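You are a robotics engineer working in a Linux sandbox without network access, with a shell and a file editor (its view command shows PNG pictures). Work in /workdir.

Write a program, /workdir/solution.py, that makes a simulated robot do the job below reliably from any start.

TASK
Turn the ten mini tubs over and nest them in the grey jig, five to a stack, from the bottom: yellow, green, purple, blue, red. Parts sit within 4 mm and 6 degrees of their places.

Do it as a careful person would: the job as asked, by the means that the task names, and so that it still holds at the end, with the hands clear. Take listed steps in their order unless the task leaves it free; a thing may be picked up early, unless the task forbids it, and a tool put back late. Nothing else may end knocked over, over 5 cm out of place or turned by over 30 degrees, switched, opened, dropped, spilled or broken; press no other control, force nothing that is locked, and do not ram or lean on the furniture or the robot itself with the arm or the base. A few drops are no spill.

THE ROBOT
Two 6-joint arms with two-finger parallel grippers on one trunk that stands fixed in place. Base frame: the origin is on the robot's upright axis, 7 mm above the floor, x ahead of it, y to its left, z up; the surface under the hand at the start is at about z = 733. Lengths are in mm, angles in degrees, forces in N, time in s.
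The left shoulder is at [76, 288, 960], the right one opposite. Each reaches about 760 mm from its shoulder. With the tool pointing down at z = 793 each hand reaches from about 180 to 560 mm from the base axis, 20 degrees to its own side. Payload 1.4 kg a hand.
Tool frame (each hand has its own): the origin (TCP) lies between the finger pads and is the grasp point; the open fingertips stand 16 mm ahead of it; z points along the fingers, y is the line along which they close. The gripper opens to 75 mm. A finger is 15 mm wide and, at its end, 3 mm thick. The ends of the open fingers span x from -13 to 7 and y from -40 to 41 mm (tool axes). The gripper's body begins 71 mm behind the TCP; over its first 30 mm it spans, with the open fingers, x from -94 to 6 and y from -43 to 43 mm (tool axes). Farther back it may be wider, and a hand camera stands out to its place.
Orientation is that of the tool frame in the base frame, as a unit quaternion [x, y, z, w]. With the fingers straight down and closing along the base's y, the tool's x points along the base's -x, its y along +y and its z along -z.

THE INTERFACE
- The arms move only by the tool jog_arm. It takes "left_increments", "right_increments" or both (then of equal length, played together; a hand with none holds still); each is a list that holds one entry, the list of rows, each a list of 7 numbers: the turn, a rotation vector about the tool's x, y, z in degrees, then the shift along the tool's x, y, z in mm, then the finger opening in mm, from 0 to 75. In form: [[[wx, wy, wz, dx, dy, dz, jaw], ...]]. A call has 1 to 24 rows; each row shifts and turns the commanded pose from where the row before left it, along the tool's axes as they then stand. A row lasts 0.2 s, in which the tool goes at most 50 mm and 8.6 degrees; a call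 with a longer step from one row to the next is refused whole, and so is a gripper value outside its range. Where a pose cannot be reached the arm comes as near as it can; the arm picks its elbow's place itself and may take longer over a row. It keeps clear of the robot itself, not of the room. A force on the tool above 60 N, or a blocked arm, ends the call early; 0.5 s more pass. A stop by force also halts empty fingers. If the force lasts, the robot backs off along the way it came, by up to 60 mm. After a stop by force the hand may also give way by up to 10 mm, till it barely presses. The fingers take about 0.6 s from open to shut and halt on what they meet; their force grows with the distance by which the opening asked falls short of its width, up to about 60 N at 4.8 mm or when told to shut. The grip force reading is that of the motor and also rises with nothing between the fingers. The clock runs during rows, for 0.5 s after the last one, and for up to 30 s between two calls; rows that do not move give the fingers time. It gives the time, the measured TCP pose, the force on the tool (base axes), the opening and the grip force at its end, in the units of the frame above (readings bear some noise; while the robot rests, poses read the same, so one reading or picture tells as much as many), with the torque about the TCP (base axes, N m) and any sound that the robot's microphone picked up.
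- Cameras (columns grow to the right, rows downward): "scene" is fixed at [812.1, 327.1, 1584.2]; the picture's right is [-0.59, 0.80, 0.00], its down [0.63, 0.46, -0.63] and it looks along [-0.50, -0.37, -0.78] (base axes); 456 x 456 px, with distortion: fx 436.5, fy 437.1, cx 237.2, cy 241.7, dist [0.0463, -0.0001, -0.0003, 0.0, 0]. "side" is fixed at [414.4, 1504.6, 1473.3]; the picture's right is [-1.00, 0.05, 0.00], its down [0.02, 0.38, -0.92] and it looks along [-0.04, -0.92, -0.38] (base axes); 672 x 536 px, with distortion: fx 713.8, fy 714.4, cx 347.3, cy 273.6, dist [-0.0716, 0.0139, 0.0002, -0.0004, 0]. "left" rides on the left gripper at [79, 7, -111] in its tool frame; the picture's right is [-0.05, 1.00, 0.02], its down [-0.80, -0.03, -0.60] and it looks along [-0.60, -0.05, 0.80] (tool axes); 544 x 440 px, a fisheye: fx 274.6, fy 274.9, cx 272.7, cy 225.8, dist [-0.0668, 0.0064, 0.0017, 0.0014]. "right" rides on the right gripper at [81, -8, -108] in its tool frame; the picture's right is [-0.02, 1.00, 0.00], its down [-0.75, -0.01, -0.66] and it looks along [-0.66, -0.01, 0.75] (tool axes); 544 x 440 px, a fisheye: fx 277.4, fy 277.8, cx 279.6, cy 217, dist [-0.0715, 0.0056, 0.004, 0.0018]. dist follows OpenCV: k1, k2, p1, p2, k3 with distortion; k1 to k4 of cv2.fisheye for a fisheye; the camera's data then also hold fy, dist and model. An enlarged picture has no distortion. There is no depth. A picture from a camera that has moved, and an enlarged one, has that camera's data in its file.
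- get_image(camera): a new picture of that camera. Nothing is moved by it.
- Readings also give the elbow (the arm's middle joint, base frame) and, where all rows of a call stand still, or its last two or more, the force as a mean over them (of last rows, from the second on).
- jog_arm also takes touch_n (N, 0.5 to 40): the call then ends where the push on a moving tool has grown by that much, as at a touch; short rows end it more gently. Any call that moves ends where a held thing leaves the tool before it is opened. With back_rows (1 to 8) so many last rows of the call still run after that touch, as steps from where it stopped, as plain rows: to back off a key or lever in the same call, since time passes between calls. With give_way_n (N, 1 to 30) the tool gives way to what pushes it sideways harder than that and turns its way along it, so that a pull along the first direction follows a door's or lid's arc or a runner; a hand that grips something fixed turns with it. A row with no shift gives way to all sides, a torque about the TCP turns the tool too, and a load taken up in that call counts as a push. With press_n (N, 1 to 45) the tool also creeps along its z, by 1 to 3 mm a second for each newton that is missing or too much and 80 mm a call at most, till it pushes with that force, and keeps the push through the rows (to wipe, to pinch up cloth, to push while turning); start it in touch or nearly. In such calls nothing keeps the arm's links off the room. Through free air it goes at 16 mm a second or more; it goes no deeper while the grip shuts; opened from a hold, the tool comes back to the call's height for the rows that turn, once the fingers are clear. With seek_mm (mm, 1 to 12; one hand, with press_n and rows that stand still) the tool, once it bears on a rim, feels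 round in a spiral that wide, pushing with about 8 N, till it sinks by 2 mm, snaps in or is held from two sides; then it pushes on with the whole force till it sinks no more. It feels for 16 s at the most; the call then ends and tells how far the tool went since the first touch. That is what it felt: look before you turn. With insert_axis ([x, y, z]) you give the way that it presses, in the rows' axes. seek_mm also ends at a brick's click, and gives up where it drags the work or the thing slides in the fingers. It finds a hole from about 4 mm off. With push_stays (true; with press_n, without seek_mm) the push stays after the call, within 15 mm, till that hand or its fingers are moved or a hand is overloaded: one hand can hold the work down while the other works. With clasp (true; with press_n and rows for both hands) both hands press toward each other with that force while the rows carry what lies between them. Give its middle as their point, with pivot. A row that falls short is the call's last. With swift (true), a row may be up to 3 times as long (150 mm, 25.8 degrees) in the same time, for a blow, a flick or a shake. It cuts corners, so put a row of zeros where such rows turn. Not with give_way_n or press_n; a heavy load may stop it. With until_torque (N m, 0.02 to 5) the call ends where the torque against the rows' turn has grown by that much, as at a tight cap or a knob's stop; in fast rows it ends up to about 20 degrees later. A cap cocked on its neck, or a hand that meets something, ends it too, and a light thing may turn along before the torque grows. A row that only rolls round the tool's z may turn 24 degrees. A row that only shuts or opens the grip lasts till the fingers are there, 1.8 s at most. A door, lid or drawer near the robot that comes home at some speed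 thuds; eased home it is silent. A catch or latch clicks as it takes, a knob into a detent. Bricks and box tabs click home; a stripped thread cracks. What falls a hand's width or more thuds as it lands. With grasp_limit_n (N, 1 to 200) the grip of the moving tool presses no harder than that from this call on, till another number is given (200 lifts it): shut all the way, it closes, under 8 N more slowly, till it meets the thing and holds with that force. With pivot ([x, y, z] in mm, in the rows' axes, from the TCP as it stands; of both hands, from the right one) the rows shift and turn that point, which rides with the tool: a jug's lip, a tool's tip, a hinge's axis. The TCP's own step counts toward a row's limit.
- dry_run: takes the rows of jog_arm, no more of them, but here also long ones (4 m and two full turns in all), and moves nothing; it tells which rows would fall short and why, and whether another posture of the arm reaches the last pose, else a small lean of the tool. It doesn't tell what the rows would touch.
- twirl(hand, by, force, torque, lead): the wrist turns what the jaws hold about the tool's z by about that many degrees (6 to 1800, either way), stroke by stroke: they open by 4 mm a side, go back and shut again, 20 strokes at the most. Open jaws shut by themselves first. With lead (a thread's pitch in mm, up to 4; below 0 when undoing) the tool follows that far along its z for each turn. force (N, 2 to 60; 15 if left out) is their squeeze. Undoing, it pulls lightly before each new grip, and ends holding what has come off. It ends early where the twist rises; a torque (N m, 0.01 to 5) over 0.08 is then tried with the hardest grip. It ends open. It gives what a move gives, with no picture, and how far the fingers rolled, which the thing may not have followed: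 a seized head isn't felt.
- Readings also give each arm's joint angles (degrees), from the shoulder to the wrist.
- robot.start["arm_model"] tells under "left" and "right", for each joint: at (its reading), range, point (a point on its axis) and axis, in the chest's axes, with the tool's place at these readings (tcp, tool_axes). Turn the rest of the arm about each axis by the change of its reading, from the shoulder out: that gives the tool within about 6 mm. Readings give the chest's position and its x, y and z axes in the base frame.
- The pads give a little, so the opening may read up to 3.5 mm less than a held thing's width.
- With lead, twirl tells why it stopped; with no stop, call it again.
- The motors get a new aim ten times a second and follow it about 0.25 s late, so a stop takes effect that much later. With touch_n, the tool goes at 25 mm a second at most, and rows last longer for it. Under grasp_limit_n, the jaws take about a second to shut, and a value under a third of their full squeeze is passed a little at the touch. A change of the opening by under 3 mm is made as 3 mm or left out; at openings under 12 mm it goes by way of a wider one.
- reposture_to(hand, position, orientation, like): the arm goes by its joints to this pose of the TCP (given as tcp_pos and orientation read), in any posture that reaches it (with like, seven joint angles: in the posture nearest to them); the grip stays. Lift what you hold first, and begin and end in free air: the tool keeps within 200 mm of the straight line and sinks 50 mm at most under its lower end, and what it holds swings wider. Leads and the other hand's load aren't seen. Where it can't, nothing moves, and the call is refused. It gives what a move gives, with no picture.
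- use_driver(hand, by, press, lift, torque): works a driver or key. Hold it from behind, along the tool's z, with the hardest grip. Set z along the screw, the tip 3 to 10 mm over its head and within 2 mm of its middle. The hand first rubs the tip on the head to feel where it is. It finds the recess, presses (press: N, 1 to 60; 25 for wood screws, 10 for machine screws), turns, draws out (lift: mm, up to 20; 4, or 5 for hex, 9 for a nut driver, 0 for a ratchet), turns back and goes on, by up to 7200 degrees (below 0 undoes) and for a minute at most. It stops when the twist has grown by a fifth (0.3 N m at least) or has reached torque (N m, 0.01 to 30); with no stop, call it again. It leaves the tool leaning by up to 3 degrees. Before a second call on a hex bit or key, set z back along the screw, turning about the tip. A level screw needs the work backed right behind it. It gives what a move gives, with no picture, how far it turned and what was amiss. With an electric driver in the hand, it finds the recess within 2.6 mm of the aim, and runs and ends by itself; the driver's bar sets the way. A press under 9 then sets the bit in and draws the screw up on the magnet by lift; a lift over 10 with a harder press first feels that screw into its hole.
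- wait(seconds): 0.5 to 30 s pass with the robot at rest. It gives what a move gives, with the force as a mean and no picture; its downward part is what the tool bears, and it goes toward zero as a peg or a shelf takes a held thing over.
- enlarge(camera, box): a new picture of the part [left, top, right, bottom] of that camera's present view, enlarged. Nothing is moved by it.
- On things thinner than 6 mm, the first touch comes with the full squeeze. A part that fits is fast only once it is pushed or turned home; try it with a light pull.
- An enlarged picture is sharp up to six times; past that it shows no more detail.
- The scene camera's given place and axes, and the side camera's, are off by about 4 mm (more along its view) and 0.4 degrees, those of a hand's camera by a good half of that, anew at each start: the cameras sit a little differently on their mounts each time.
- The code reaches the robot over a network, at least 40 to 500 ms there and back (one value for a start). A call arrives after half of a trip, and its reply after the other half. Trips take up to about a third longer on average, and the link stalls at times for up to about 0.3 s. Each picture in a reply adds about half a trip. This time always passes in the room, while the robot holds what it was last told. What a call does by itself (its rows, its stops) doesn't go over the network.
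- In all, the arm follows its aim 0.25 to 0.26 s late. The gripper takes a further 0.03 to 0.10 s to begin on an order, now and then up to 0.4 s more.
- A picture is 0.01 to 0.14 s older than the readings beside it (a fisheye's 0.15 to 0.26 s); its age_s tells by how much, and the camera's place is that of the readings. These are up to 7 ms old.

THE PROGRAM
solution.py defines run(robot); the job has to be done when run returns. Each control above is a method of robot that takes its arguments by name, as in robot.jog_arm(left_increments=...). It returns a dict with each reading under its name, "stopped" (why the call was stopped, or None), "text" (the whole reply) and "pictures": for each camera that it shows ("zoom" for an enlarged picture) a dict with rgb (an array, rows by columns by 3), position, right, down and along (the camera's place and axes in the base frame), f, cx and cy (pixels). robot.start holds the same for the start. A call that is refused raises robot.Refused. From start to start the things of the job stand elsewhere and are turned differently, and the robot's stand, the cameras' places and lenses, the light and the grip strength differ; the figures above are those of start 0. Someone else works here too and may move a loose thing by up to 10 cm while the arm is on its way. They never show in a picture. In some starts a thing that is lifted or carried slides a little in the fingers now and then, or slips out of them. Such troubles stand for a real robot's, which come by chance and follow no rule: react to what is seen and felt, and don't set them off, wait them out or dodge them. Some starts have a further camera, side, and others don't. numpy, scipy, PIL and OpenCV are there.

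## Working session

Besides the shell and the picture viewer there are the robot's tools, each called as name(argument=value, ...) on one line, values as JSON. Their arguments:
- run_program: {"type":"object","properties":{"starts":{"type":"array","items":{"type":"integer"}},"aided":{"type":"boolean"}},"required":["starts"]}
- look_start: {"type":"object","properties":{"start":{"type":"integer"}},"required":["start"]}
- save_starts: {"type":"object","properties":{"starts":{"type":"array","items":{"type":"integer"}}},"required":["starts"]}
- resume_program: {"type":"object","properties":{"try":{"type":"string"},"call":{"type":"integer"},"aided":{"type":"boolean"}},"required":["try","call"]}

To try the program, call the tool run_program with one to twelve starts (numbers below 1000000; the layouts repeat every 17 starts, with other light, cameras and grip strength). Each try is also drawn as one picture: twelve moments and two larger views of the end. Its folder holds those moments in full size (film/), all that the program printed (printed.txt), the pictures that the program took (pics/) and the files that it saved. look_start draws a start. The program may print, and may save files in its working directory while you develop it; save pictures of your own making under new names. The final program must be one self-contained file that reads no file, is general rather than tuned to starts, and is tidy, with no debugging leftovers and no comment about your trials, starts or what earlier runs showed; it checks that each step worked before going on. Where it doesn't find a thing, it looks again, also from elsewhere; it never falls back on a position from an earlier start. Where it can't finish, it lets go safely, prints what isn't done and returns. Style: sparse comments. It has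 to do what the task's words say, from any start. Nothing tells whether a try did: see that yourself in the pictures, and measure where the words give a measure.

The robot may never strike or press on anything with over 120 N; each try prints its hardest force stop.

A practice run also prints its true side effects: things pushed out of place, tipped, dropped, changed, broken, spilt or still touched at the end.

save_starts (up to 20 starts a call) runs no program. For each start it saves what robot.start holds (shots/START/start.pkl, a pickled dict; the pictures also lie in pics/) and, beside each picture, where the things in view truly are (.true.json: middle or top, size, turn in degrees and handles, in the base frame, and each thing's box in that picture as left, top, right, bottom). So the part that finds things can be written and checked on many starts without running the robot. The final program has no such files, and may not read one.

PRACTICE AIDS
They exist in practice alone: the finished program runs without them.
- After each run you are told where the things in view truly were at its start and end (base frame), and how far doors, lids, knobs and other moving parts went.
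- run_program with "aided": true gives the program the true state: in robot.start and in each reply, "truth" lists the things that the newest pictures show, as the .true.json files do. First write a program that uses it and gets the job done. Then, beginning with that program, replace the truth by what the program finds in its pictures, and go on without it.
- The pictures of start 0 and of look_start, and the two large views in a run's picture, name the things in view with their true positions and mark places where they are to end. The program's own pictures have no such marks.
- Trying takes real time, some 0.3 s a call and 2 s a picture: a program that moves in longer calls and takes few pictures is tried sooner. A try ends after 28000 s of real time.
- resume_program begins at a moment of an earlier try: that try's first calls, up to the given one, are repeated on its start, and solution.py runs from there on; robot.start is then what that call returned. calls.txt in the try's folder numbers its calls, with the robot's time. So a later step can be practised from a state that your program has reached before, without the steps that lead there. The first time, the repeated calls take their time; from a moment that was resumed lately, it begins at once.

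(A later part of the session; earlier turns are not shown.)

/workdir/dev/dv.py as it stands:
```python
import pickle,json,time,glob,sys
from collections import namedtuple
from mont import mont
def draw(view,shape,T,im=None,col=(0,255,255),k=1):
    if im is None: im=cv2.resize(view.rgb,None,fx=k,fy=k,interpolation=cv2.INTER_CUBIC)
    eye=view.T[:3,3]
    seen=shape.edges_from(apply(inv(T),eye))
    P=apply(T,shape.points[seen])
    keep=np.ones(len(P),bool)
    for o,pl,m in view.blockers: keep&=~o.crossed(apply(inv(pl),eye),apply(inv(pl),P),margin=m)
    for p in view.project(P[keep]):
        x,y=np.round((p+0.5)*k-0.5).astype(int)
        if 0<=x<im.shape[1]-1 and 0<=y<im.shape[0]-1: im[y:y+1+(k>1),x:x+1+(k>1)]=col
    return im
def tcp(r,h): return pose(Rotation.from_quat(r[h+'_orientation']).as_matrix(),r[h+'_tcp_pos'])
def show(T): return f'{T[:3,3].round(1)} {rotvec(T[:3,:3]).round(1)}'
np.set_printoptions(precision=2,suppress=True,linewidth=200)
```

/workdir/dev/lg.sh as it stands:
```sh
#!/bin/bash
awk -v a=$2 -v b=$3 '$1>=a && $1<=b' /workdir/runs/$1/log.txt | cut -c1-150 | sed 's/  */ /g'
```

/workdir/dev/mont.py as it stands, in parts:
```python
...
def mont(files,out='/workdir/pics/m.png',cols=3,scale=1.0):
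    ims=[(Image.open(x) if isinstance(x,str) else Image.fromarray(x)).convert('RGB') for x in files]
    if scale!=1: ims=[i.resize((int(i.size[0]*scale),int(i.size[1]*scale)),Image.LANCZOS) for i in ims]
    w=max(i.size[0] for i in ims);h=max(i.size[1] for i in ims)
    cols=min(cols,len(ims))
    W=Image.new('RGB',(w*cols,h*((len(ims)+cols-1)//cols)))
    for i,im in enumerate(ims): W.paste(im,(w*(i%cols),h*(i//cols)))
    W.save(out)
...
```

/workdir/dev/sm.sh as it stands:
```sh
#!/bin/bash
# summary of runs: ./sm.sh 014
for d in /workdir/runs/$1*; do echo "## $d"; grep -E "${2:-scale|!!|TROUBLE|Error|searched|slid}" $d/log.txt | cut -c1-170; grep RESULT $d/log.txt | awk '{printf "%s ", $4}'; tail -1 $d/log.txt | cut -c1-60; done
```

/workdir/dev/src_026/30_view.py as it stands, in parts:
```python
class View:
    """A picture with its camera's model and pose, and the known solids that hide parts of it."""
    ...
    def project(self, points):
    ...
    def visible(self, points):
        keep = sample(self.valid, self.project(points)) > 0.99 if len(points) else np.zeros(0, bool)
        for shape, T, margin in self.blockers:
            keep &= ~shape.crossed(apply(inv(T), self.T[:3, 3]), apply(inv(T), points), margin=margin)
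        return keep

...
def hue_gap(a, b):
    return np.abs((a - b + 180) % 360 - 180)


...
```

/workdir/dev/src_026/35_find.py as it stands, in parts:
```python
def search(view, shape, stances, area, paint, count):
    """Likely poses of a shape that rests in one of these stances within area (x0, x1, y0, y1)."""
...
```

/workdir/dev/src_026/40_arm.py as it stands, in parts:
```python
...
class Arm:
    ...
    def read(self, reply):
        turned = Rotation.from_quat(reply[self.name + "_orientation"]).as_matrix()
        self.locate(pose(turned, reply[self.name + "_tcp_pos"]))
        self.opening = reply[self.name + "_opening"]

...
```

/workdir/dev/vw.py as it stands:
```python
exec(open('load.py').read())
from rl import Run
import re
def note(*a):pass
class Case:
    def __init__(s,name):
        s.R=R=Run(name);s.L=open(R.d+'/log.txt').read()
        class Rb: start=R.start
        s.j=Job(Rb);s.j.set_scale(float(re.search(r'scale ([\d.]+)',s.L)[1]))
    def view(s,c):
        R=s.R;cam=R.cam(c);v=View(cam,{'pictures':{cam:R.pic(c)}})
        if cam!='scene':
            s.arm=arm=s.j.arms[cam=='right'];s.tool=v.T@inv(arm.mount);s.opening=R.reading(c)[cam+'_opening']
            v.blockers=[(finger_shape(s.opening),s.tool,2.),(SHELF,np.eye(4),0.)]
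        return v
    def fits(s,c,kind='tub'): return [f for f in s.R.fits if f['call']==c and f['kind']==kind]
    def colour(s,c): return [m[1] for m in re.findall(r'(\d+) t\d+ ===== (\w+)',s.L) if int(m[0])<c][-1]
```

```bash
cd /workdir/dev; ./sm.sh 027; grep -v "  fit" ../runs/027_start205/log.txt | cut -c1-170 | head -90
```

```text
## /workdir/runs/027_start205
  5 t6 scale 1.038 jig 0.511 [568.5 -28.0 740.5][-0.0 0.0 -3.0]
 57 t243 searched 0.0116 0.0116 [557.3 501.2 788.7][-20.7 -8.2 -62.8]
 57 t243 TROUBLE a yellow tub is not where it was seen
 82 t400 searched 0.148 0.339 [333.1 64.8 783.5][74.4 -72.8 -73.5]
 85 t410 searched 0.186 0.37 [334.7 69.4 762.6][97.6 -83.6 -66.6]
 87 t415 searched 0.38 0.38 [355.4 70.1 750.1][100.4 -90.0 -66.9]
 91 t429 TROUBLE a yellow tub could not be gripped where it lay
117 t584 searched 0.337 0.337 [312.2 -121.4 795.3][-2.5 70.6 4.0]
117 t584 TROUBLE a yellow tub is not where it was seen
143 t741 searched 0.193 0.246 [318.0 -166.8 772.4][63.1 62.3 67.5]
143 t741 TROUBLE a yellow tub is not where it was seen
169 t899 searched 0.153 0.326 [332.2 54.6 782.7][63.0 -79.1 -63.3]
171 t904 searched 0.447 0.447 [327.2 63.1 770.8][-88.7 -73.0 62.8]
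175 t919 TROUBLE a yellow tub could not be gripped where it lay
201 t1076 searched 0.164 0.332 [340.8 38.5 781.5][-116.1 -0.3 129.9]
203 t1082 searched 0.311 0.381 [340.6 40.5 767.4][-110.4 0.6 134.7]
207 t1096 TROUBLE a yellow tub could not be gripped where it lay
234 t1254 searched 0.309 0.309 [313.1 -109.9 791.2][-0.0 71.1 7.4]
234 t1254 TROUBLE a yellow tub is not where it was seen
260 t1412 searched 0.209 0.289 [336.8 -145.8 761.9][37.8 56.1 66.0]
260 t1412 TROUBLE a yellow tub is not where it was seen
286 t1569 searched 0.149 0.272 [342.1 46.9 782.2][57.4 55.5 60.6]
286 t1569 TROUBLE a yellow tub is not where it was seen
312 t1727 searched 0.176 0.246 [319.7 -51.0 806.2][-3.6 74.7 -0.2]
312 t1727 TROUBLE a yellow tub is not where it was seen
0 312 t1727 TROUBLE a yellow tub is not where it was seen
## /workdir/runs/027_start213
  5 t5 scale 0.938 jig 0.494 [515.1 122.6 741.6][0.1 -0.0 12.4]
 27 t77 slid [-3.3 -1.4 0.5][0.0 1.2 2.7]
169 t370 TROUBLE a purple tub cannot be set in the jig as it is held
207 t441 !! jog_arm ['heard: thud', 'stopped in row 7 (right hand): the held thing left the tool; the commanded pose is now the measured one']
209 t443 TROUBLE stopped in row 7 (right hand): the held thing left the tool; the commanded pose is now the measured one
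267 t584 TROUBLE a blue tub cannot be set in the jig as it is held
0 0 1 1 2 2 3 3 4 4 356 t768 top 4 [-0.2 0.0 0.0][0.1 0.2 0.7]
  5 t6 scale 1.038 jig 0.511 [568.5 -28.0 740.5][-0.0 0.0 -3.0]
  5 t6 skew left [-17.3 2.1 -5.0][0.7 2.2 -2.5]
  5 t6 skew right [-7.8 -13.3 -0.3][-2.1 0.1 -0.9]
  5 t6     yellow 0.59 [632.8 161.1 763.8][-178.0 16.3 2.1] TAKEN
  5 t6     yellow 0.447 [688.6 -98.5 763.6][-124.3 129.9 0.6] rejected
  5 t6     yellow 0.437 [348.6 5.1 765.1][-123.5 130.5 -0.8] rejected
  5 t6     yellow 0.43 [319.2 -598.5 760.3][-122.4 130.8 -0.6] rejected
  5 t6     yellow 0.425 [648.5 -349.3 766.6][177.5 -26.2 0.9] rejected
  5 t6     yellow 0.424 [649.1 -349.4 766.2][178.2 -21.6 1.7] rejected
  5 t6     green 1.032 [410.7 -115.5 762.3][-132.9 120.9 -1.8] TAKEN
  5 t6     green 0.849 [461.0 364.2 763.9][178.7 -19.9 2.2] TAKEN
  5 t6     purple 1.037 [618.5 -214.9 766.8][178.5 -19.3 2.0] TAKEN
  5 t6     purple 0.916 [437.0 208.6 766.9][-0.1 179.2 -0.8] TAKEN
  5 t6     blue 1.107 [410.6 -277.5 764.6][178.3 -11.0 0.7] TAKEN
  5 t6     blue 1 [624.2 330.8 762.3][-2.1 -178.3 0.8] TAKEN
  5 t6     red 1.034 [440.7 -397.1 764.6][179.0 -13.2 0.5] TAKEN
  5 t6     red 0.976 [429.2 46.8 766.2][117.5 -136.3 1.8] TAKEN
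  5 t6 ===== yellow
 10 t37 skew left [-14.4 0.4 2.1][0.8 2.4 -2.6]
 10 t37 skew right [-10.2 -9.3 1.8][-1.9 -0.1 -1.4]
 10 t37 perch [600.0 450.0 781.0] 0.52
 10 t37 perch [456.0 486.0 799.0] 0.459
 10 t37 perch [744.0 -468.0 781.0] 0.456
 10 t37     yellow 0.455 [634.5 433.2 785.0][-8.9 -35.0 -139.4] rejected
 10 t37     yellow 0.445 [310.5 -105.2 797.3][3.2 71.8 -1.8] rejected
 10 t37     yellow 0.44 [632.8 432.9 785.0][-21.9 -18.8 -80.5] rejected
 15 t73 skew left [-13.4 -2.4 -4.4][-0.2 1.8 -3.5]
 15 t73 skew right [-14.6 -10.1 -7.3][-1.5 -0.3 -1.6]
 15 t73 perch [654.0 -396.0 763.0] 0.608
 15 t73 perch [726.0 -432.0 763.0] 0.57
 15 t73 perch [672.0 126.0 763.0] 0.552
 15 t73     yellow 0.462 [649.8 -355.2 767.0][177.6 -26.5 2.5] rejected
 15 t73     yellow 0.461 [310.5 -105.5 797.3][3.0 71.8 -2.2] rejected
 15 t73     yellow 0.455 [634.5 433.2 785.0][-8.9 -35.0 -139.4] rejected
 15 t73     yellow 0.445 [310.5 -105.2 797.3][3.2 71.8 -1.8] rejected
 15 t73     yellow 0.44 [632.8 432.9 785.0][-21.9 -18.8 -80.5] rejected
 15 t73     yellow 0.425 [316.8 -137.3 773.5][57.7 53.6 74.0] rejected
 20 t110 skew left [-15.5 -5.1 2.1][-0.2 2.4 -2.6]
 20 t110 skew right [-11.1 -3.5 -0.1][-1.2 0.9 -0.2]
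 20 t110 perch [744.0 -486.0 781.0] 0.502
 20 t110 perch [510.0 522.0 781.0] 0.455
 20 t110 perch [780.0 -558.0 781.0] 0.445
 20 t110     yellow 0.54 [540.7 489.4 783.5][-19.4 -9.2 -62.8] rejected
 20 t110     yellow 0.52 [314.5 -56.4 792.9][2.5 72.1 -1.4] rejected
 20 t110     yellow 0.52 [310.5 -105.5 796.9][3.1 71.9 -2.2] rejected
 20 t110     yellow 0.511 [541.6 492.9 782.3][1.3 30.1 167.2] rejected
 20 t110     yellow 0.499 [540.3 493.3 783.1][-12.6 -22.3 -139.1] rejected
 20 t110     yellow 0.482 [320.0 -84.7 772.0][58.1 53.8 75.2] rejected
 20 t110     yellow 0.473 [525.8 504.9 779.0][157.8 -28.8 -0.2] rejected
 20 t110     yellow 0.47 [317.1 -136.0 773.0][57.6 53.9 74.0] rejected
 20 t110     yellow 0.462 [649.8 -355.2 767.0][177.6 -26.5 2.5] rejected
 20 t110     yellow 0.461 [310.5 -105.5 797.3][3.0 71.8 -2.2] rejected
 20 t110     yellow 0.455 [634.5 433.2 785.0][-8.9 -35.0 -139.4] rejected
 20 t110     yellow 0.445 [310.5 -105.2 797.3][3.2 71.8 -1.8] rejected
 20 t110     yellow 0.444 [538.9 488.3 781.1][-23.9 -12.5 -87.2] rejected
 20 t110     yellow 0.44 [532.7 504.7 778.7][63.2 -154.7 24.4] rejected
 20 t110     yellow 0.44 [632.8 432.9 785.0][-21.9 -18.8 -80.5] rejected
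 20 t110     yellow 0.425 [316.8 -137.3 773.5][57.7 53.6 74.0] rejected
 25 t145 skew left [-17.3 0.4 -2.8][0.7 1.9 -2.5]
 25 t145 skew right [-6.4 -12.6 -0.9][-2.0 0.2 -1.1]
 25 t145 perch [582.0 -306.0 799.0] 0.607
 25 t145 perch [546.0 486.0 781.0] 0.528
 25 t145 perch [654.0 180.0 781.0] 0.497
 25 t145     yellow 0.54 [540.7 489.4 783.5][-19.4 -9.2 -62.8] rejected
 25 t145     yellow 0.52 [314.5 -56.4 792.9][2.5 72.1 -1.4] rejected
 25 t145     yellow 0.52 [310.5 -105.5 796.9][3.1 71.9 -2.2] rejected
 25 t145     yellow 0.513 [325.0 11.2 771.9][55.2 55.6 72.6] rejected
 25 t145     yellow 0.511 [541.6 492.9 782.3][1.3 30.1 167.2] rejected
 25 t145     yellow 0.506 [310.7 -102.5 796.7][5.2 71.8 1.0] rejected
 25 t145     yellow 0.499 [540.3 493.3 783.1][-12.6 -22.3 -139.1] rejected
 25 t145     yellow 0.482 [320.0 -84.7 772.0][58.1 53.8 75.2] rejected
 25 t145     yellow 0.482 [317.5 -131.7 772.3][57.8 53.7 74.5] rejected
 25 t145     yellow 0.481 [320.1 -72.9 774.0][57.6 54.0 74.6] rejected
 25 t145     yellow 0.473 [525.8 504.9 779.0][157.8 -28.8 -0.2] rejected
 25 t145     yellow 0.47 [317.1 -136.0 773.0][57.6 53.9 74.0] rejected
 25 t145     yellow 0.462 [649.8 -355.2 767.0][177.6 -26.5 2.5] rejected
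 25 t145     yellow 0.461 [310.5 -105.5 797.3][3.0 71.8 -2.2] rejected
 25 t145     yellow 0.455 [634.5 433.2 785.0][-8.9 -35.0 -139.4] rejected
 25 t145     yellow 0.449 [566.3 472.6 782.6][-1.1 32.0 168.4] rejected
 25 t145     yellow 0.445 [310.5 -105.2 797.3][3.2 71.8 -1.8] rejected
 25 t145     yellow 0.444 [563.2 472.7 782.7][-12.3 -24.0 -130.1] rejected
 25 t145     yellow 0.444 [538.9 488.3 781.1][-23.9 -12.5 -87.2] rejected
 25 t145     yellow 0.44 [532.7 504.7 778.7][63.2 -154.7 24.4] rejected
 25 t145     yellow 0.44 [632.8 432.9 785.0][-21.9 -18.8 -80.5] rejected
 25 t145     yellow 0.43 [566.7 473.1 782.4][-19.8 -11.2 -62.6] rejected
 25 t145     yellow 0.425 [316.8 -137.3 773.5][57.7 53.6 74.0] rejected
 25 t145     yellow 0.421 [535.3 470.2 780.3][-25.5 -7.9 -56.2] rejected
 25 t145     yellow 0.54 [540.7 489.4 783.5][-19.4 -9.2 -62.8] TAKEN
 25 t145     yellow 0.52 [314.5 -56.4 792.9][2.5 72.1 -1.4] rejected
 25 t145     yellow 0.52 [310.5 -105.5 796.9][3.1 71.9 -2.2] rejected
```

save_starts(starts=[205,213])

```text
shots/205: start.pkl, 
shots/213: start.pkl, 
```

```bash
cd /workdir/dev; rm -f ../pics/m.png; cat mont.py; P=../runs/027_start205/pics; python3 mont.py 2 1.5 $P/000_scene.png $P/004_scene.png $P/005_left.png $P/006_right.png
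```

```text
import sys
from PIL import Image
def mont(files,out='/workdir/pics/m.png',cols=3,scale=1.0):
    ims=[(Image.open(x) if isinstance(x,str) else Image.fromarray(x)).convert('RGB') for x in files]
    if scale!=1: ims=[i.resize((int(i.size[0]*scale),int(i.size[1]*scale)),Image.LANCZOS) for i in ims]
    w=max(i.size[0] for i in ims);h=max(i.size[1] for i in ims)
    cols=min(cols,len(ims))
    W=Image.new('RGB',(w*cols,h*((len(ims)+cols-1)//cols)))
    for i,im in enumerate(ims): W.paste(im,(w*(i%cols),h*(i//cols)))
    W.save(out)
if __name__=='__main__':
    mont(sys.argv[3:],cols=int(sys.argv[1]),scale=float(sys.argv[2]))
```

View /workdir/pics/m.png

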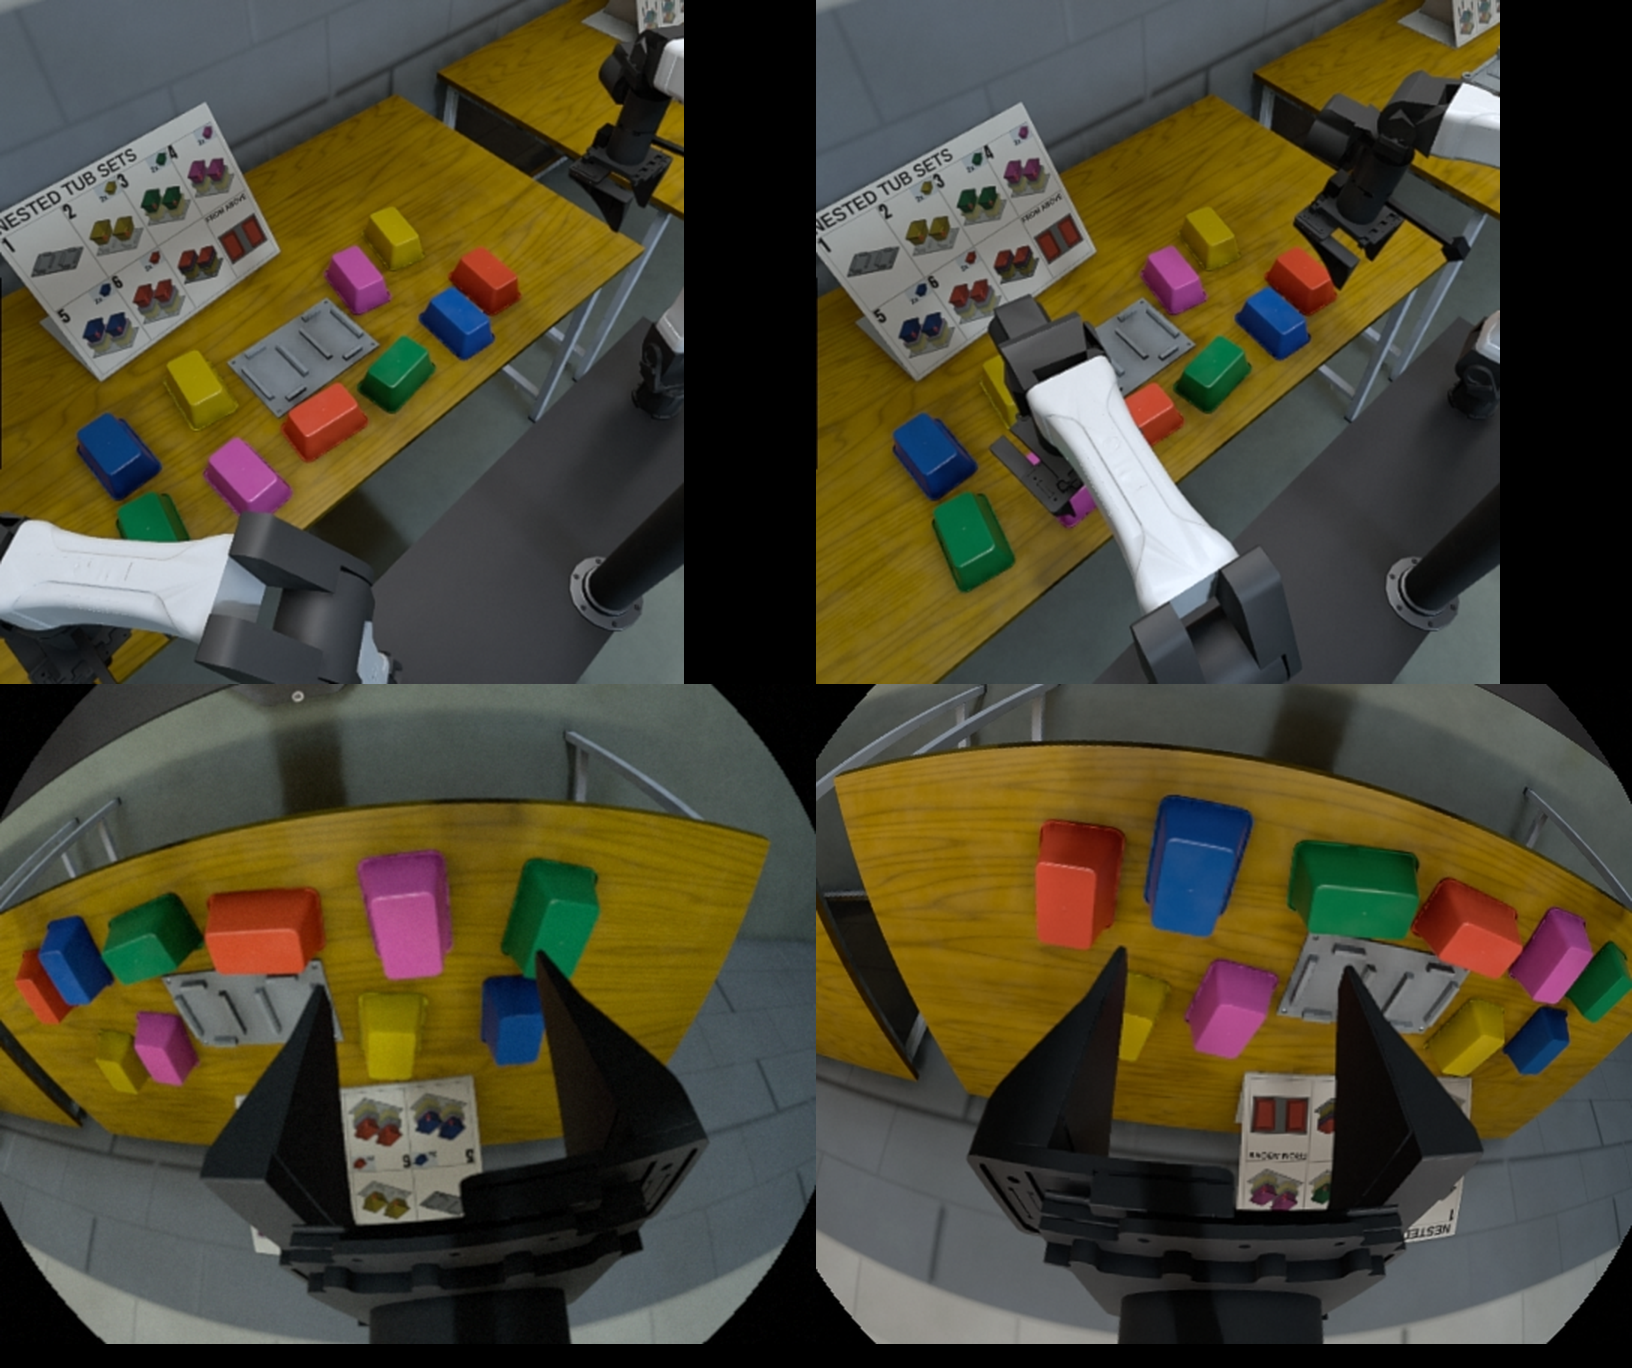

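```bash
cd /workdir/dev; cat load.py rl.py | head -60; cat > y1.py <<'E'
exec(open('vw.py').read())
from mont import mont
C=Case('027_start205')
ims=[]
vs=[View('scene',C.R.start)]+[C.view(c) for c in (4,5)]
for v in vs:
    m=v.saturation>0.3
    h=np.clip((v.hue-95)/45,0,1)
    im=cv2.applyColorMap((h*255).astype(np.uint8),cv2.COLORMAP_JET)[...,::-1]*m[...,None]
    ims.append(im.astype(np.uint8))
    print(v.camera,np.percentile(v.hue[m&(hue_gap(v.hue,115)<40)],[5,25,50,75,95,98,99]))
ims.append(cv2.applyColorMap(np.tile(np.linspace(0,255,450).astype(np.uint8),(100,1)),cv2.COLORMAP_JET)[...,::-1].copy())
mont(ims,cols=2,scale=1.4)
E
rm -f ../pics/m.png; python3 y1.py
```

```text
import glob
for f in sorted(glob.glob('/workdir/dev/src/*.py')): exec(compile(open(f).read(),f,'exec'))
exec(open('/workdir/dev/dv.py').read())
import pickle,glob,numpy as np
from PIL import Image
class Run:
    def __init__(s,name):
        s.d=sorted(glob.glob(f'/workdir/runs/{name}'))[-1];R=pickle.load(open(s.d+'/rec.pkl','rb'));s.start,s.rec,s.fits=R['start'],R['rec'],R['fits']
        fs=sorted((f for f in glob.glob(s.d+'/pics/*.png') if '/000_' not in f),key=lambda f:int(f.split('/')[-1].split('_')[0]))
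        calls=[i+1 for i,(n,k,r) in enumerate(s.rec) if r['pictures']]
        if len(fs)!=len(calls): print('pics',len(fs),'calls',len(calls))
        s.file=dict(zip(calls,fs))
    def rgb(s,c): return np.array(Image.open(s.file[c]).convert('RGB')) if c else np.array(s.start['pictures']['scene']['rgb'])
    def cam(s,c): return list(s.rec[c-1][2]['pictures'])[0]
    def pic(s,c): return dict(list(s.rec[c-1][2]['pictures'].values())[0],rgb=s.rgb(c))
    def reading(s,c):
        while 'left_opening' not in s.rec[c-1][2]: c-=1
        return s.rec[c-1][2]
scene [112.51 117.96 119.99 121.68 129.92 135.32 136.23]
left [111.01 120.1  122.43 125.21 134.76 137.36 141.04]
right [104.98 110.95 113.45 115.23 122.2  127.31 128.92]
```

View /workdir/pics/m.png

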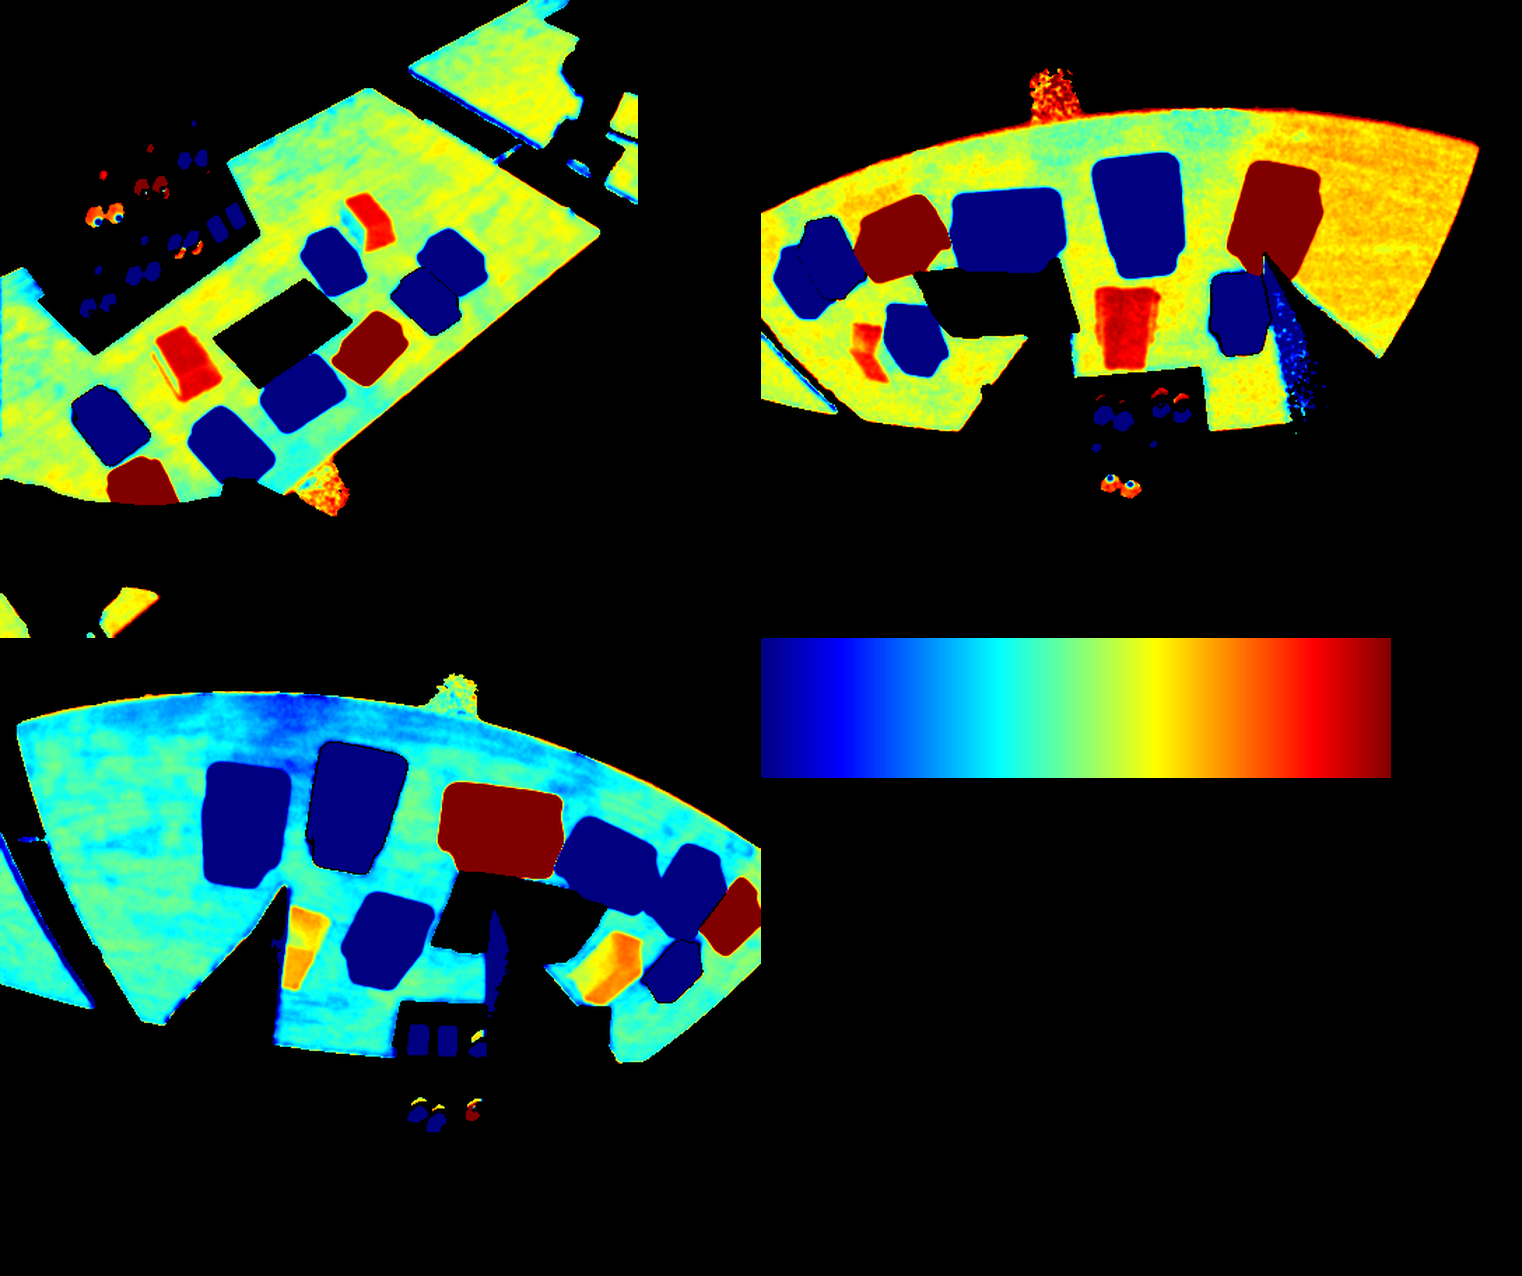

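```bash
cd /workdir/dev; ls ../shots/205 ../shots/205/pics ../shots/1/pics; cat dv.py | head -40; cat > y2.py <<'E'
exec(open('load.py').read())
import json,re,os
from PIL import Image
rows={}
for d in sorted(glob.glob('/workdir/runs/*_start*')):
    m=re.search(r'start(\d+)$',d)
    if not m or not os.path.exists(d+'/pics/000_scene.png'): continue
    n=int(m[1])
    if n in rows: continue
    J=json.load(open(d+'/pics/000_scene.json'));J['rgb']=np.array(Image.open(d+'/pics/000_scene.png').convert('RGB'))
    try: v=View('scene',{'pictures':{'scene':J}})
    except Exception as e: print(J.keys());raise
    P=np.mgrid[380:700:8,-450:450:8,735:736].reshape(3,-1).T
    px=v.project(P);px=px[v.visible(P)].round().astype(int)
    h=v.hue[px[:,1],px[:,0]];s=v.saturation[px[:,1],px[:,0]];l=v.light[px[:,1],px[:,0]]
    m=(s>0.25)&(hue_gap(h,100)<50)
    rows[n]=(n%17,n,round(m.mean(),2),*(np.percentile(h[m],[25,50,75,97]).round(0) if m.sum() else []),np.median(s[m]).round(2),np.median(l[m]).round())
for r in sorted(rows.values()): print(*r)
E
python3 y2.py
```

```text
../shots/1/pics:
000_left.json
000_left.png
000_right.json
000_right.png
000_scene.json
000_scene.png
000_side.json
000_side.png

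../shots/205:
pics
start.pkl

../shots/205/pics:
000_left.json
000_left.png
000_right.json
000_right.png
000_scene.json
000_scene.png
000_side.json
000_side.png
import pickle,json,time,glob,sys
from collections import namedtuple
from mont import mont
def draw(view,shape,T,im=None,col=(0,255,255),k=1):
    if im is None: im=cv2.resize(view.rgb,None,fx=k,fy=k,interpolation=cv2.INTER_CUBIC)
    eye=view.T[:3,3]
    seen=shape.edges_from(apply(inv(T),eye))
    P=apply(T,shape.points[seen])
    keep=np.ones(len(P),bool)
    for o,pl,m in view.blockers: keep&=~o.crossed(apply(inv(pl),eye),apply(inv(pl),P),margin=m)
    for p in view.project(P[keep]):
        x,y=np.round((p+0.5)*k-0.5).astype(int)
        if 0<=x<im.shape[1]-1 and 0<=y<im.shape[0]-1: im[y:y+1+(k>1),x:x+1+(k>1)]=col
    return im
def tcp(r,h): return pose(Rotation.from_quat(r[h+'_orientation']).as_matrix(),r[h+'_tcp_pos'])
def show(T): return f'{T[:3,3].round(1)} {rotvec(T[:3,:3]).round(1)}'
np.set_printoptions(precision=2,suppress=True,linewidth=200)
0 0 0.59 117.0 119.0 122.0 145.0 0.61 223.0
0 34 0.65 66.0 68.0 71.0 148.0 0.5 229.0
0 102 0.63 109.0 110.0 111.0 132.0 0.81 176.0
0 119 0.55 115.0 117.0 119.0 139.0 0.67 170.0
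0 204 0.65 100.0 102.0 104.0 128.0 0.44 327.0
1 1 0.21 56.0 99.0 132.0 143.0 0.5 193.0
1 18 0.51 108.0 110.0 114.0 132.0 0.74 239.0
1 103 0.1 93.0 110.0 115.0 117.0 0.78 226.0
1 137 0.44 70.0 75.0 86.0 135.0 0.49 243.0
1 205 0.47 118.0 120.0 122.0 136.0 0.79 217.0
2 2 0.51 88.0 91.0 94.0 132.0 0.69 260.0
2 36 0.55 100.0 104.0 107.0 131.0 0.58 158.0
2 104 0.54 60.0 63.0 66.0 138.0 0.51 227.0
2 138 0.55 95.0 97.0 100.0 139.0 0.64 220.0
2 206 0.52 95.0 102.0 108.0 125.0 0.54 216.0
3 3 0.53 70.0 73.0 78.0 135.0 0.58 257.0
3 37 0.28 52.0 55.0 110.0 128.0 0.58 205.0
3 105 0.48 87.0 92.0 111.0 138.0 0.72 182.0
3 207 0.4 58.0 65.0 110.0 126.0 0.6 219.0
4 4 0.53 102.0 105.0 108.0 129.0 0.59 205.0
4 21 0.58 81.0 89.0 98.0 131.0 0.58 249.0
4 38 0.38 53.0 60.0 124.0 135.0 0.51 326.0
4 106 0.42 81.0 83.0 109.0 135.0 0.73 236.0
4 208 0.58 93.0 97.0 102.0 125.0 0.46 297.0
5 5 0.51 67.0 70.0 74.0 115.0 0.75 208.0
5 22 0.68 103.0 105.0 108.0 126.0 0.44 236.0
5 107 0.63 66.0 71.0 77.0 135.0 0.49 309.0
5 209 0.48 57.0 60.0 67.0 134.0 0.52 219.0
6 6 0.61 97.0 101.0 105.0 133.0 0.71 290.0
6 23 0.27 58.0 64.0 132.0 149.0 0.65 239.0
6 40 0.51 116.0 118.0 121.0 139.0 0.54 272.0
6 108 0.54 71.0 74.0 80.0 139.0 0.36 280.0
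6 125 0.5 56.0 63.0 69.0 136.0 0.5 206.0
6 210 0.61 88.0 94.0 100.0 123.0 0.53 308.0
7 7 0.4 53.0 57.0 109.0 119.0 0.7 210.0
7 24 0.67 69.0 72.0 75.0 125.0 0.47 313.0
7 109 0.69 65.0 69.0 74.0 109.0 0.53 259.0
7 211 0.46 100.0 103.0 107.0 146.0 0.5 206.0
8 8 0.11 109.0 123.0 127.0 130.0 0.54 269.0
8 25 0.55 79.0 82.0 85.0 132.0 0.6 247.0
8 42 0.59 94.0 98.0 101.0 136.0 0.75 203.0
8 110 0.63 79.0 84.0 93.0 108.0 0.49 260.0
8 212 0.65 69.0 73.0 78.0 138.0 0.65 214.0
9 9 0.72 101.0 104.0 107.0 130.0 0.71 204.0
9 26 0.66 114.0 117.0 119.0 138.0 0.74 183.0
9 111 0.72 61.0 65.0 69.0 125.0 0.5 260.0
9 213 0.76 89.0 94.0 99.0 132.0 0.59 238.0
10 10 0.57 105.0 107.0 109.0 143.0 0.59 204.0
10 112 0.54 86.0 88.0 92.0 141.0 0.6 180.0
10 214 0.44 83.0 86.0 90.0 134.0 0.57 186.0
11 11 0.48 80.0 84.0 89.0 143.0 0.51 160.0
11 45 0.39 70.0 73.0 80.0 127.0 0.69 227.0
11 113 0.57 65.0 68.0 72.0 137.0 0.47 269.0
11 130 0.5 96.0 99.0 104.0 130.0 0.4 277.0
11 215 0.34 106.0 110.0 116.0 133.0 0.56 200.0
12 12 0.65 111.0 114.0 116.0 135.0 0.66 252.0
12 29 0.61 71.0 76.0 80.0 140.0 0.51 194.0
12 131 0.65 93.0 97.0 102.0 121.0 0.49 314.0
13 13 0.6 70.0 73.0 80.0 133.0 0.5 304.0
13 115 0.56 65.0 78.0 86.0 122.0 0.52 254.0
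13 132 0.62 83.0 88.0 93.0 120.0 0.43 237.0
14 14 0.63 92.0 101.0 110.0 120.0 0.55 207.0
14 48 0.52 72.0 75.0 79.0 125.0 0.37 279.0
14 133 0.39 85.0 87.0 90.0 139.0 0.53 177.0
15 15 0.42 53.0 56.0 61.0 119.0 0.54 210.0
15 49 0.52 72.0 77.0 84.0 133.0 0.43 267.0
15 100 0.44 102.0 104.0 106.0 134.0 0.64 227.0
15 134 0.55 68.0 72.0 75.0 120.0 0.54 210.0
16 16 0.46 68.0 73.0 77.0 128.0 0.68 224.0
16 101 0.47 81.0 83.0 86.0 123.0 0.61 224.0
16 118 0.56 123.0 126.0 130.0 144.0 0.62 211.0
16 135 0.45 92.0 96.0 117.0 127.0 0.66 231.0
```

```bash
cd /workdir/dev; ./lg.sh 027_start205 26 56 | grep -v rejected | cut -c1-110 | head -50; cat ed.py; cat st5.py | head -30
```

```text
 28 t182 fit spot tub 0.52 0.678 0.76 [-4.8 -10.3 -11.9][1.3 1.8 2.0]
 30 t185 fit take tub 0.497 0.621 1 [1.0 1.5 -4.5][0.3 0.1 -0.4]
 30 t185 outside [4.7 0.6 4.3][0.5 0.7 0.0]
 32 t189 gripped 67.9 68.56
 33 t189 fit take tub 0.483 0.64 1 [-0.1 1.9 1.7][0.5 -0.8 -0.5]
 33 t189 taken [-1.2 0.6 -1.2][-1.6 -0.8 179.4]
 33 t189 lift [0.0 0.0 15.0] 0.931 0.931
 34 t192 meeting [0.0 0.0 0.0 0.0 0.0 0.0] 20
 37 t201 fit hand_over tub 0.503 0.732 1 [1.3 5.4 -5.9][0.6 -1.3 -5.6]
 39 t204 fit take tub 0.463 0.708 0.932 [-2.0 1.4 0.2][0.5 0.6 -0.4]
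 39 t204 outside [1.7 -0.3 -1.2][-0.7 0.5 -0.4]
 41 t210 gripped 6.3 68.56
 42 t210 fit take tub 0.414 0.676 0.684 [-1.3 0.6 -0.7][0.3 0.1 -1.5]
 42 t210 fit take tub 0.415 0.674 0.688 [-1.4 0.9 -0.7][0.4 0.1 -1.8]
 42 t210 taken [-1.2 0.5 0.5][0.4 0.1 -1.3]
 45 t218 pocket right -1 0 [42.3 -40.5 21.8][-160.9 -7.3 49.2]
 47 t223 fit see_load tub 0.521 0.818 0.684 [-0.7 -0.2 0.5][0.2 0.6 1.0]
 47 t223 fit offset jig 0.548 0.71 0.822 [-0.7 5.6 8.9][0.4 -0.6 -0.2]
 47 t223 fit offset jig 0.55 0.709 0.822 [-0.0 -0.0 0.0][-0.0 0.0 -0.0]
 47 t223 over seat [1.4 3.1 46.3][0.2 -0.8 1.5]
 49 t226 fit see_load tub 0.566 0.793 0.684 [0.5 -0.6 0.2][-0.1 0.0 0.0]
 49 t226 fit offset jig 0.517 0.681 0.751 [-1.8 3.1 -0.4][0.0 -0.1 0.4]
 49 t226 fit offset jig 0.52 0.682 0.751 [-0.0 0.0 0.0][0.0 0.0 0.0]
 49 t226 over seat [-0.9 0.9 17.0][-0.4 -0.3 -0.3]
 51 t228 fit see_load tub 0.477 0.769 0.683 [0.4 -0.1 0.5][0.1 0.3 -0.1]
 51 t228 fit offset jig 0.439 0.577 0.711 [0.5 -0.3 1.2][0.1 -0.1 0.1]
 51 t228 fit offset jig 0.44 0.577 0.711 [0.0 0.0 0.0][-0.0 -0.0 -0.0]
 51 t228 fit offset jig 0.44 0.577 0.711 [0.5 -0.3 1.2][0.1 -0.1 0.1]
 51 t228 fit offset jig 0.44 0.577 0.711 [0.0 0.0 0.0][-0.0 -0.0 -0.0]
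 51 t228 over seat [0.7 -0.5 1.4][0.2 0.7 -0.2]
 54 t233 fit place jig 0.556 0.72 0.633 [-1.1 -0.3 -0.3][0.1 0.1 -0.1]
 54 t233 fit place jig 0.556 0.72 0.633 [-0.0 -0.0 0.0][-0.0 0.0 -0.0]
 54 t233 fit check_stack tub 0.431 0.59 0.963 [0.6 -0.3 0.8][0.4 0.6 -0.1]
 54 t233 RESULT 0 [0.6 -0.3 0.8][0.4 0.6 -0.1]
 54 t233 ===== yellow
 54 t233 plan left -11.45 [30.2 -41.5 23.7][-164.6 -3.3 29.0] None tub [540.7 489.4 783.5][-19.4 -9.2 -62.8]
def edit(p,*pairs):
    s=open(p).read()
    for a,b in pairs:
        assert s.count(a)==1,(p,a,s.count(a))
        s=s.replace(a,b)
    open(p,'w').write(s)
def between(p,a,b,new):
    s=open(p).read();i=s.index(a);j=s.index(b,i) if b else len(s);open(p,'w').write(s[:i]+new+s[j:])
import glob,re,numpy as np
rows=[]
for f in sorted(glob.glob('../runs/019*/log.txt')+glob.glob('../runs/02*/log.txt')):
    L=open(f).read().split('\n');hov=None
    for i,l in enumerate(L):
        m=re.match(r' *(\d+) t\d+ +fit (\w+) tub (\S+) (\S+) (\S+) \[([^\]]*)\]\[([^\]]*)\]',l)
        if not m: continue
        v=[float(m[k]) for k in (3,4,5)]
        if m[2] in('approach','spot'): hov=v if v[0]>0.45 else None
        elif m[2]=='take' and hov:
            alarm=any('TROUBLE' in x and x.split()[0]==m[1] for x in L[i:i+4])
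            rows.append((f.split('/')[2],m[1],hov,v,alarm,m[6],m[7]));hov=None
r=np.array([x[3][1]/x[2][1] for x in rows]);print(len(r),np.percentile(r,[1,5,10,50,90]), np.percentile([x[2][2] for x in rows],[1,10,50,90]))
for x,k in zip(rows,r):
    if k<0.88 or x[4]: print(x,round(k,2))
```

```bash
cd /workdir/dev; ./lg.sh 027_start213 150 215 | grep -v "fit " | cut -c1-150 | head -50;  ./lg.sh 027_start213 248 300 | grep -v "fit " | cut -c1-150 | head -50; grep pocket ../runs/027_start213/log.txt
```

```text
152 t334 outside [1.1 -2.1 -0.0][-0.6 -0.6 -0.3]
154 t339 gripped 60.6 62.86
155 t339 taken [-1.1 -0.6 -1.4][-0.0 0.5 -0.2]
155 t339 lift [12.0 0.0 15.0] 7.77 2.4
156 t342 meeting [-0.0 -0.1 0.0 0.2 0.0 -0.0] 20
161 t354 outside [-0.2 2.6 -2.2][-0.7 0.0 -0.3]
165 t362 gripped 7 62.86
166 t362 taken [6.1 1.5 3.6][0.1 8.0 -3.8]
169 t370 pocket right -1 inf [39.5 -35.4 19.9][-161.6 -13.3 50.1]
169 t370 TROUBLE a purple tub cannot be set in the jig as it is held
171 t372 put down 4.109 [359.0 -26.8 761.3][0.8 1.7 -116.9]
178 t388 landed 0 10.25
182 t393 ===== purple
182 t393 plan right -13.98 [35.2 37.1 20.2][162.7 -4.4 -39.1] None tub [367.0 -21.6 773.7][3.7 2.1 -117.2]
186 t400 outside [-1.3 -0.4 1.2][-1.0 0.1 0.5]
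188 t406 gripped 6 62.86
189 t406 taken [-0.2 -0.3 1.6][-1.2 0.1 -0.7]
189 t406 lift [0.0 0.0 15.0] 0 0
190 t409 pocket right -1 0.527 [34.9 37.3 19.4][163.8 -3.1 -39.0]
192 t413 top 1 [-0.8 -0.2 -0.1][0.1 0.6 -0.9]
192 t413 over seat [7.4 -2.7 74.3][-1.1 -1.7 1.2]
194 t416 over seat [-1.2 0.5 42.7][0.3 -0.5 0.2]
198 t423 RESULT 2 [0.9 0.4 1.8][0.6 -0.0 -0.4]
198 t423 top 2 [1.8 3.2 2.0][0.1 -0.2 -0.4]
198 t423 ===== blue
198 t423 plan right -23.04 [-2.2 0.0 -20.0][0.0 -10.0 0.0] None tub [487.8 -127.6 762.6][-1.8 -179.6 -1.6]
202 t431 outside [-2.5 -1.2 2.7][-0.2 0.6 -0.3]
204 t436 gripped 59.8 62.86
205 t436 taken [3.4 0.5 -1.7][-0.1 -0.1 -0.9]
205 t436 lift [0.0 0.0 15.0] 0 0
206 t438 meeting [-0.0 -0.1 -0.0 0.2 0.0 -0.0] 20
207 t441 !! jog_arm ['heard: thud', 'stopped in row 7 (right hand): the held thing left the tool; the commanded pose is now the measured one']
209 t443 TROUBLE stopped in row 7 (right hand): the held thing left the tool; the commanded pose is now the measured one
213 t449 ===== blue
251 t548 outside [-4.4 1.8 -4.0][-1.7 0.5 0.2]
253 t553 gripped 61.4 62.86
254 t553 taken [0.2 -0.7 -0.6][0.2 -0.9 -0.2]
254 t553 lift [0.0 0.0 15.0] 0 0
255 t556 meeting [0.0 0.0 0.0 0.0 0.0 0.0] 20
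260 t568 outside [0.9 3.2 -2.5][-0.5 0.2 -0.7]
263 t576 gripped 7.3 62.86
264 t576 taken [4.8 0.0 4.2][0.7 7.7 -2.0]
267 t584 pocket right -1 inf [39.9 -35.0 19.5][-161.6 -10.4 50.2]
267 t584 TROUBLE a blue tub cannot be set in the jig as it is held
269 t586 put down 4.925 [359.0 -26.8 761.3][0.8 1.7 -116.9]
276 t602 landed 0 9.371
280 t607 ===== blue
280 t607 plan right -12.39 [35.2 37.1 20.2][162.7 -4.4 -39.1] None tub [362.5 -23.6 771.8][2.2 2.0 -116.9]
284 t614 outside [-2.6 0.4 -1.8][0.3 0.3 0.1]
286 t620 gripped 5.7 62.86
287 t620 taken [-0.0 1.0 4.2][0.1 0.2 -1.4]
287 t620 lift [0.0 0.0 15.0] 0 0
288 t623 pocket right -1 2.847 [34.3 36.9 16.1][162.4 -2.5 -38.5]
290 t627 top 2 [1.4 0.5 2.7][0.5 0.1 -0.4]
290 t627 over seat [1.1 2.3 85.5][-0.9 -0.8 1.2]
293 t632 over seat [-2.3 -0.6 40.8][-0.4 -1.2 1.1]
297 t640 RESULT 3 [0.9 -0.1 2.0][0.7 -0.3 -0.4]
297 t640 top 3 [-0.2 -0.0 0.4][-0.1 -0.1 0.8]
297 t640 ===== red
297 t640 plan left 11.43 [2.2 -0.0 -20.0][15.7 -0.0 179.3] None tub [329.0 175.2 763.4][-153.0 92.9 1.1]
 25 t72 pocket right -1 6.358 [38.1 -35.9 20.5][-161.0 -13.4 54.5]
 54 t131 pocket left 1 0 [32.8 36.4 23.2][165.5 -2.5 -28.6]
 84 t194 pocket left 1 0.601 [29.3 35.8 19.3][165.9 -2.9 -29.0]
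112 t252 pocket right -1 6.719 [39.2 -35.8 20.1][-160.6 -13.2 55.5]
140 t310 pocket left 1 0.389 [30.7 36.0 19.7][165.8 -3.3 -28.4]
169 t370 pocket right -1 inf [39.5 -35.4 19.9][-161.6 -13.3 50.1]
190 t409 pocket right -1 0.527 [34.9 37.3 19.4][163.8 -3.1 -39.0]
239 t523 pocket left 1 0.0431 [27.0 36.1 21.0][165.6 -2.9 -28.9]
267 t584 pocket right -1 inf [39.9 -35.0 19.5][-161.6 -10.4 50.2]
288 t623 pocket right -1 2.847 [34.3 36.9 16.1][162.4 -2.5 -38.5]
319 t688 pocket right -1 18.86 [38.2 -35.8 21.1][-159.4 -12.6 57.4]
347 t748 pocket left 1 0.464 [35.1 35.6 19.3][162.8 -3.5 -38.3]
```

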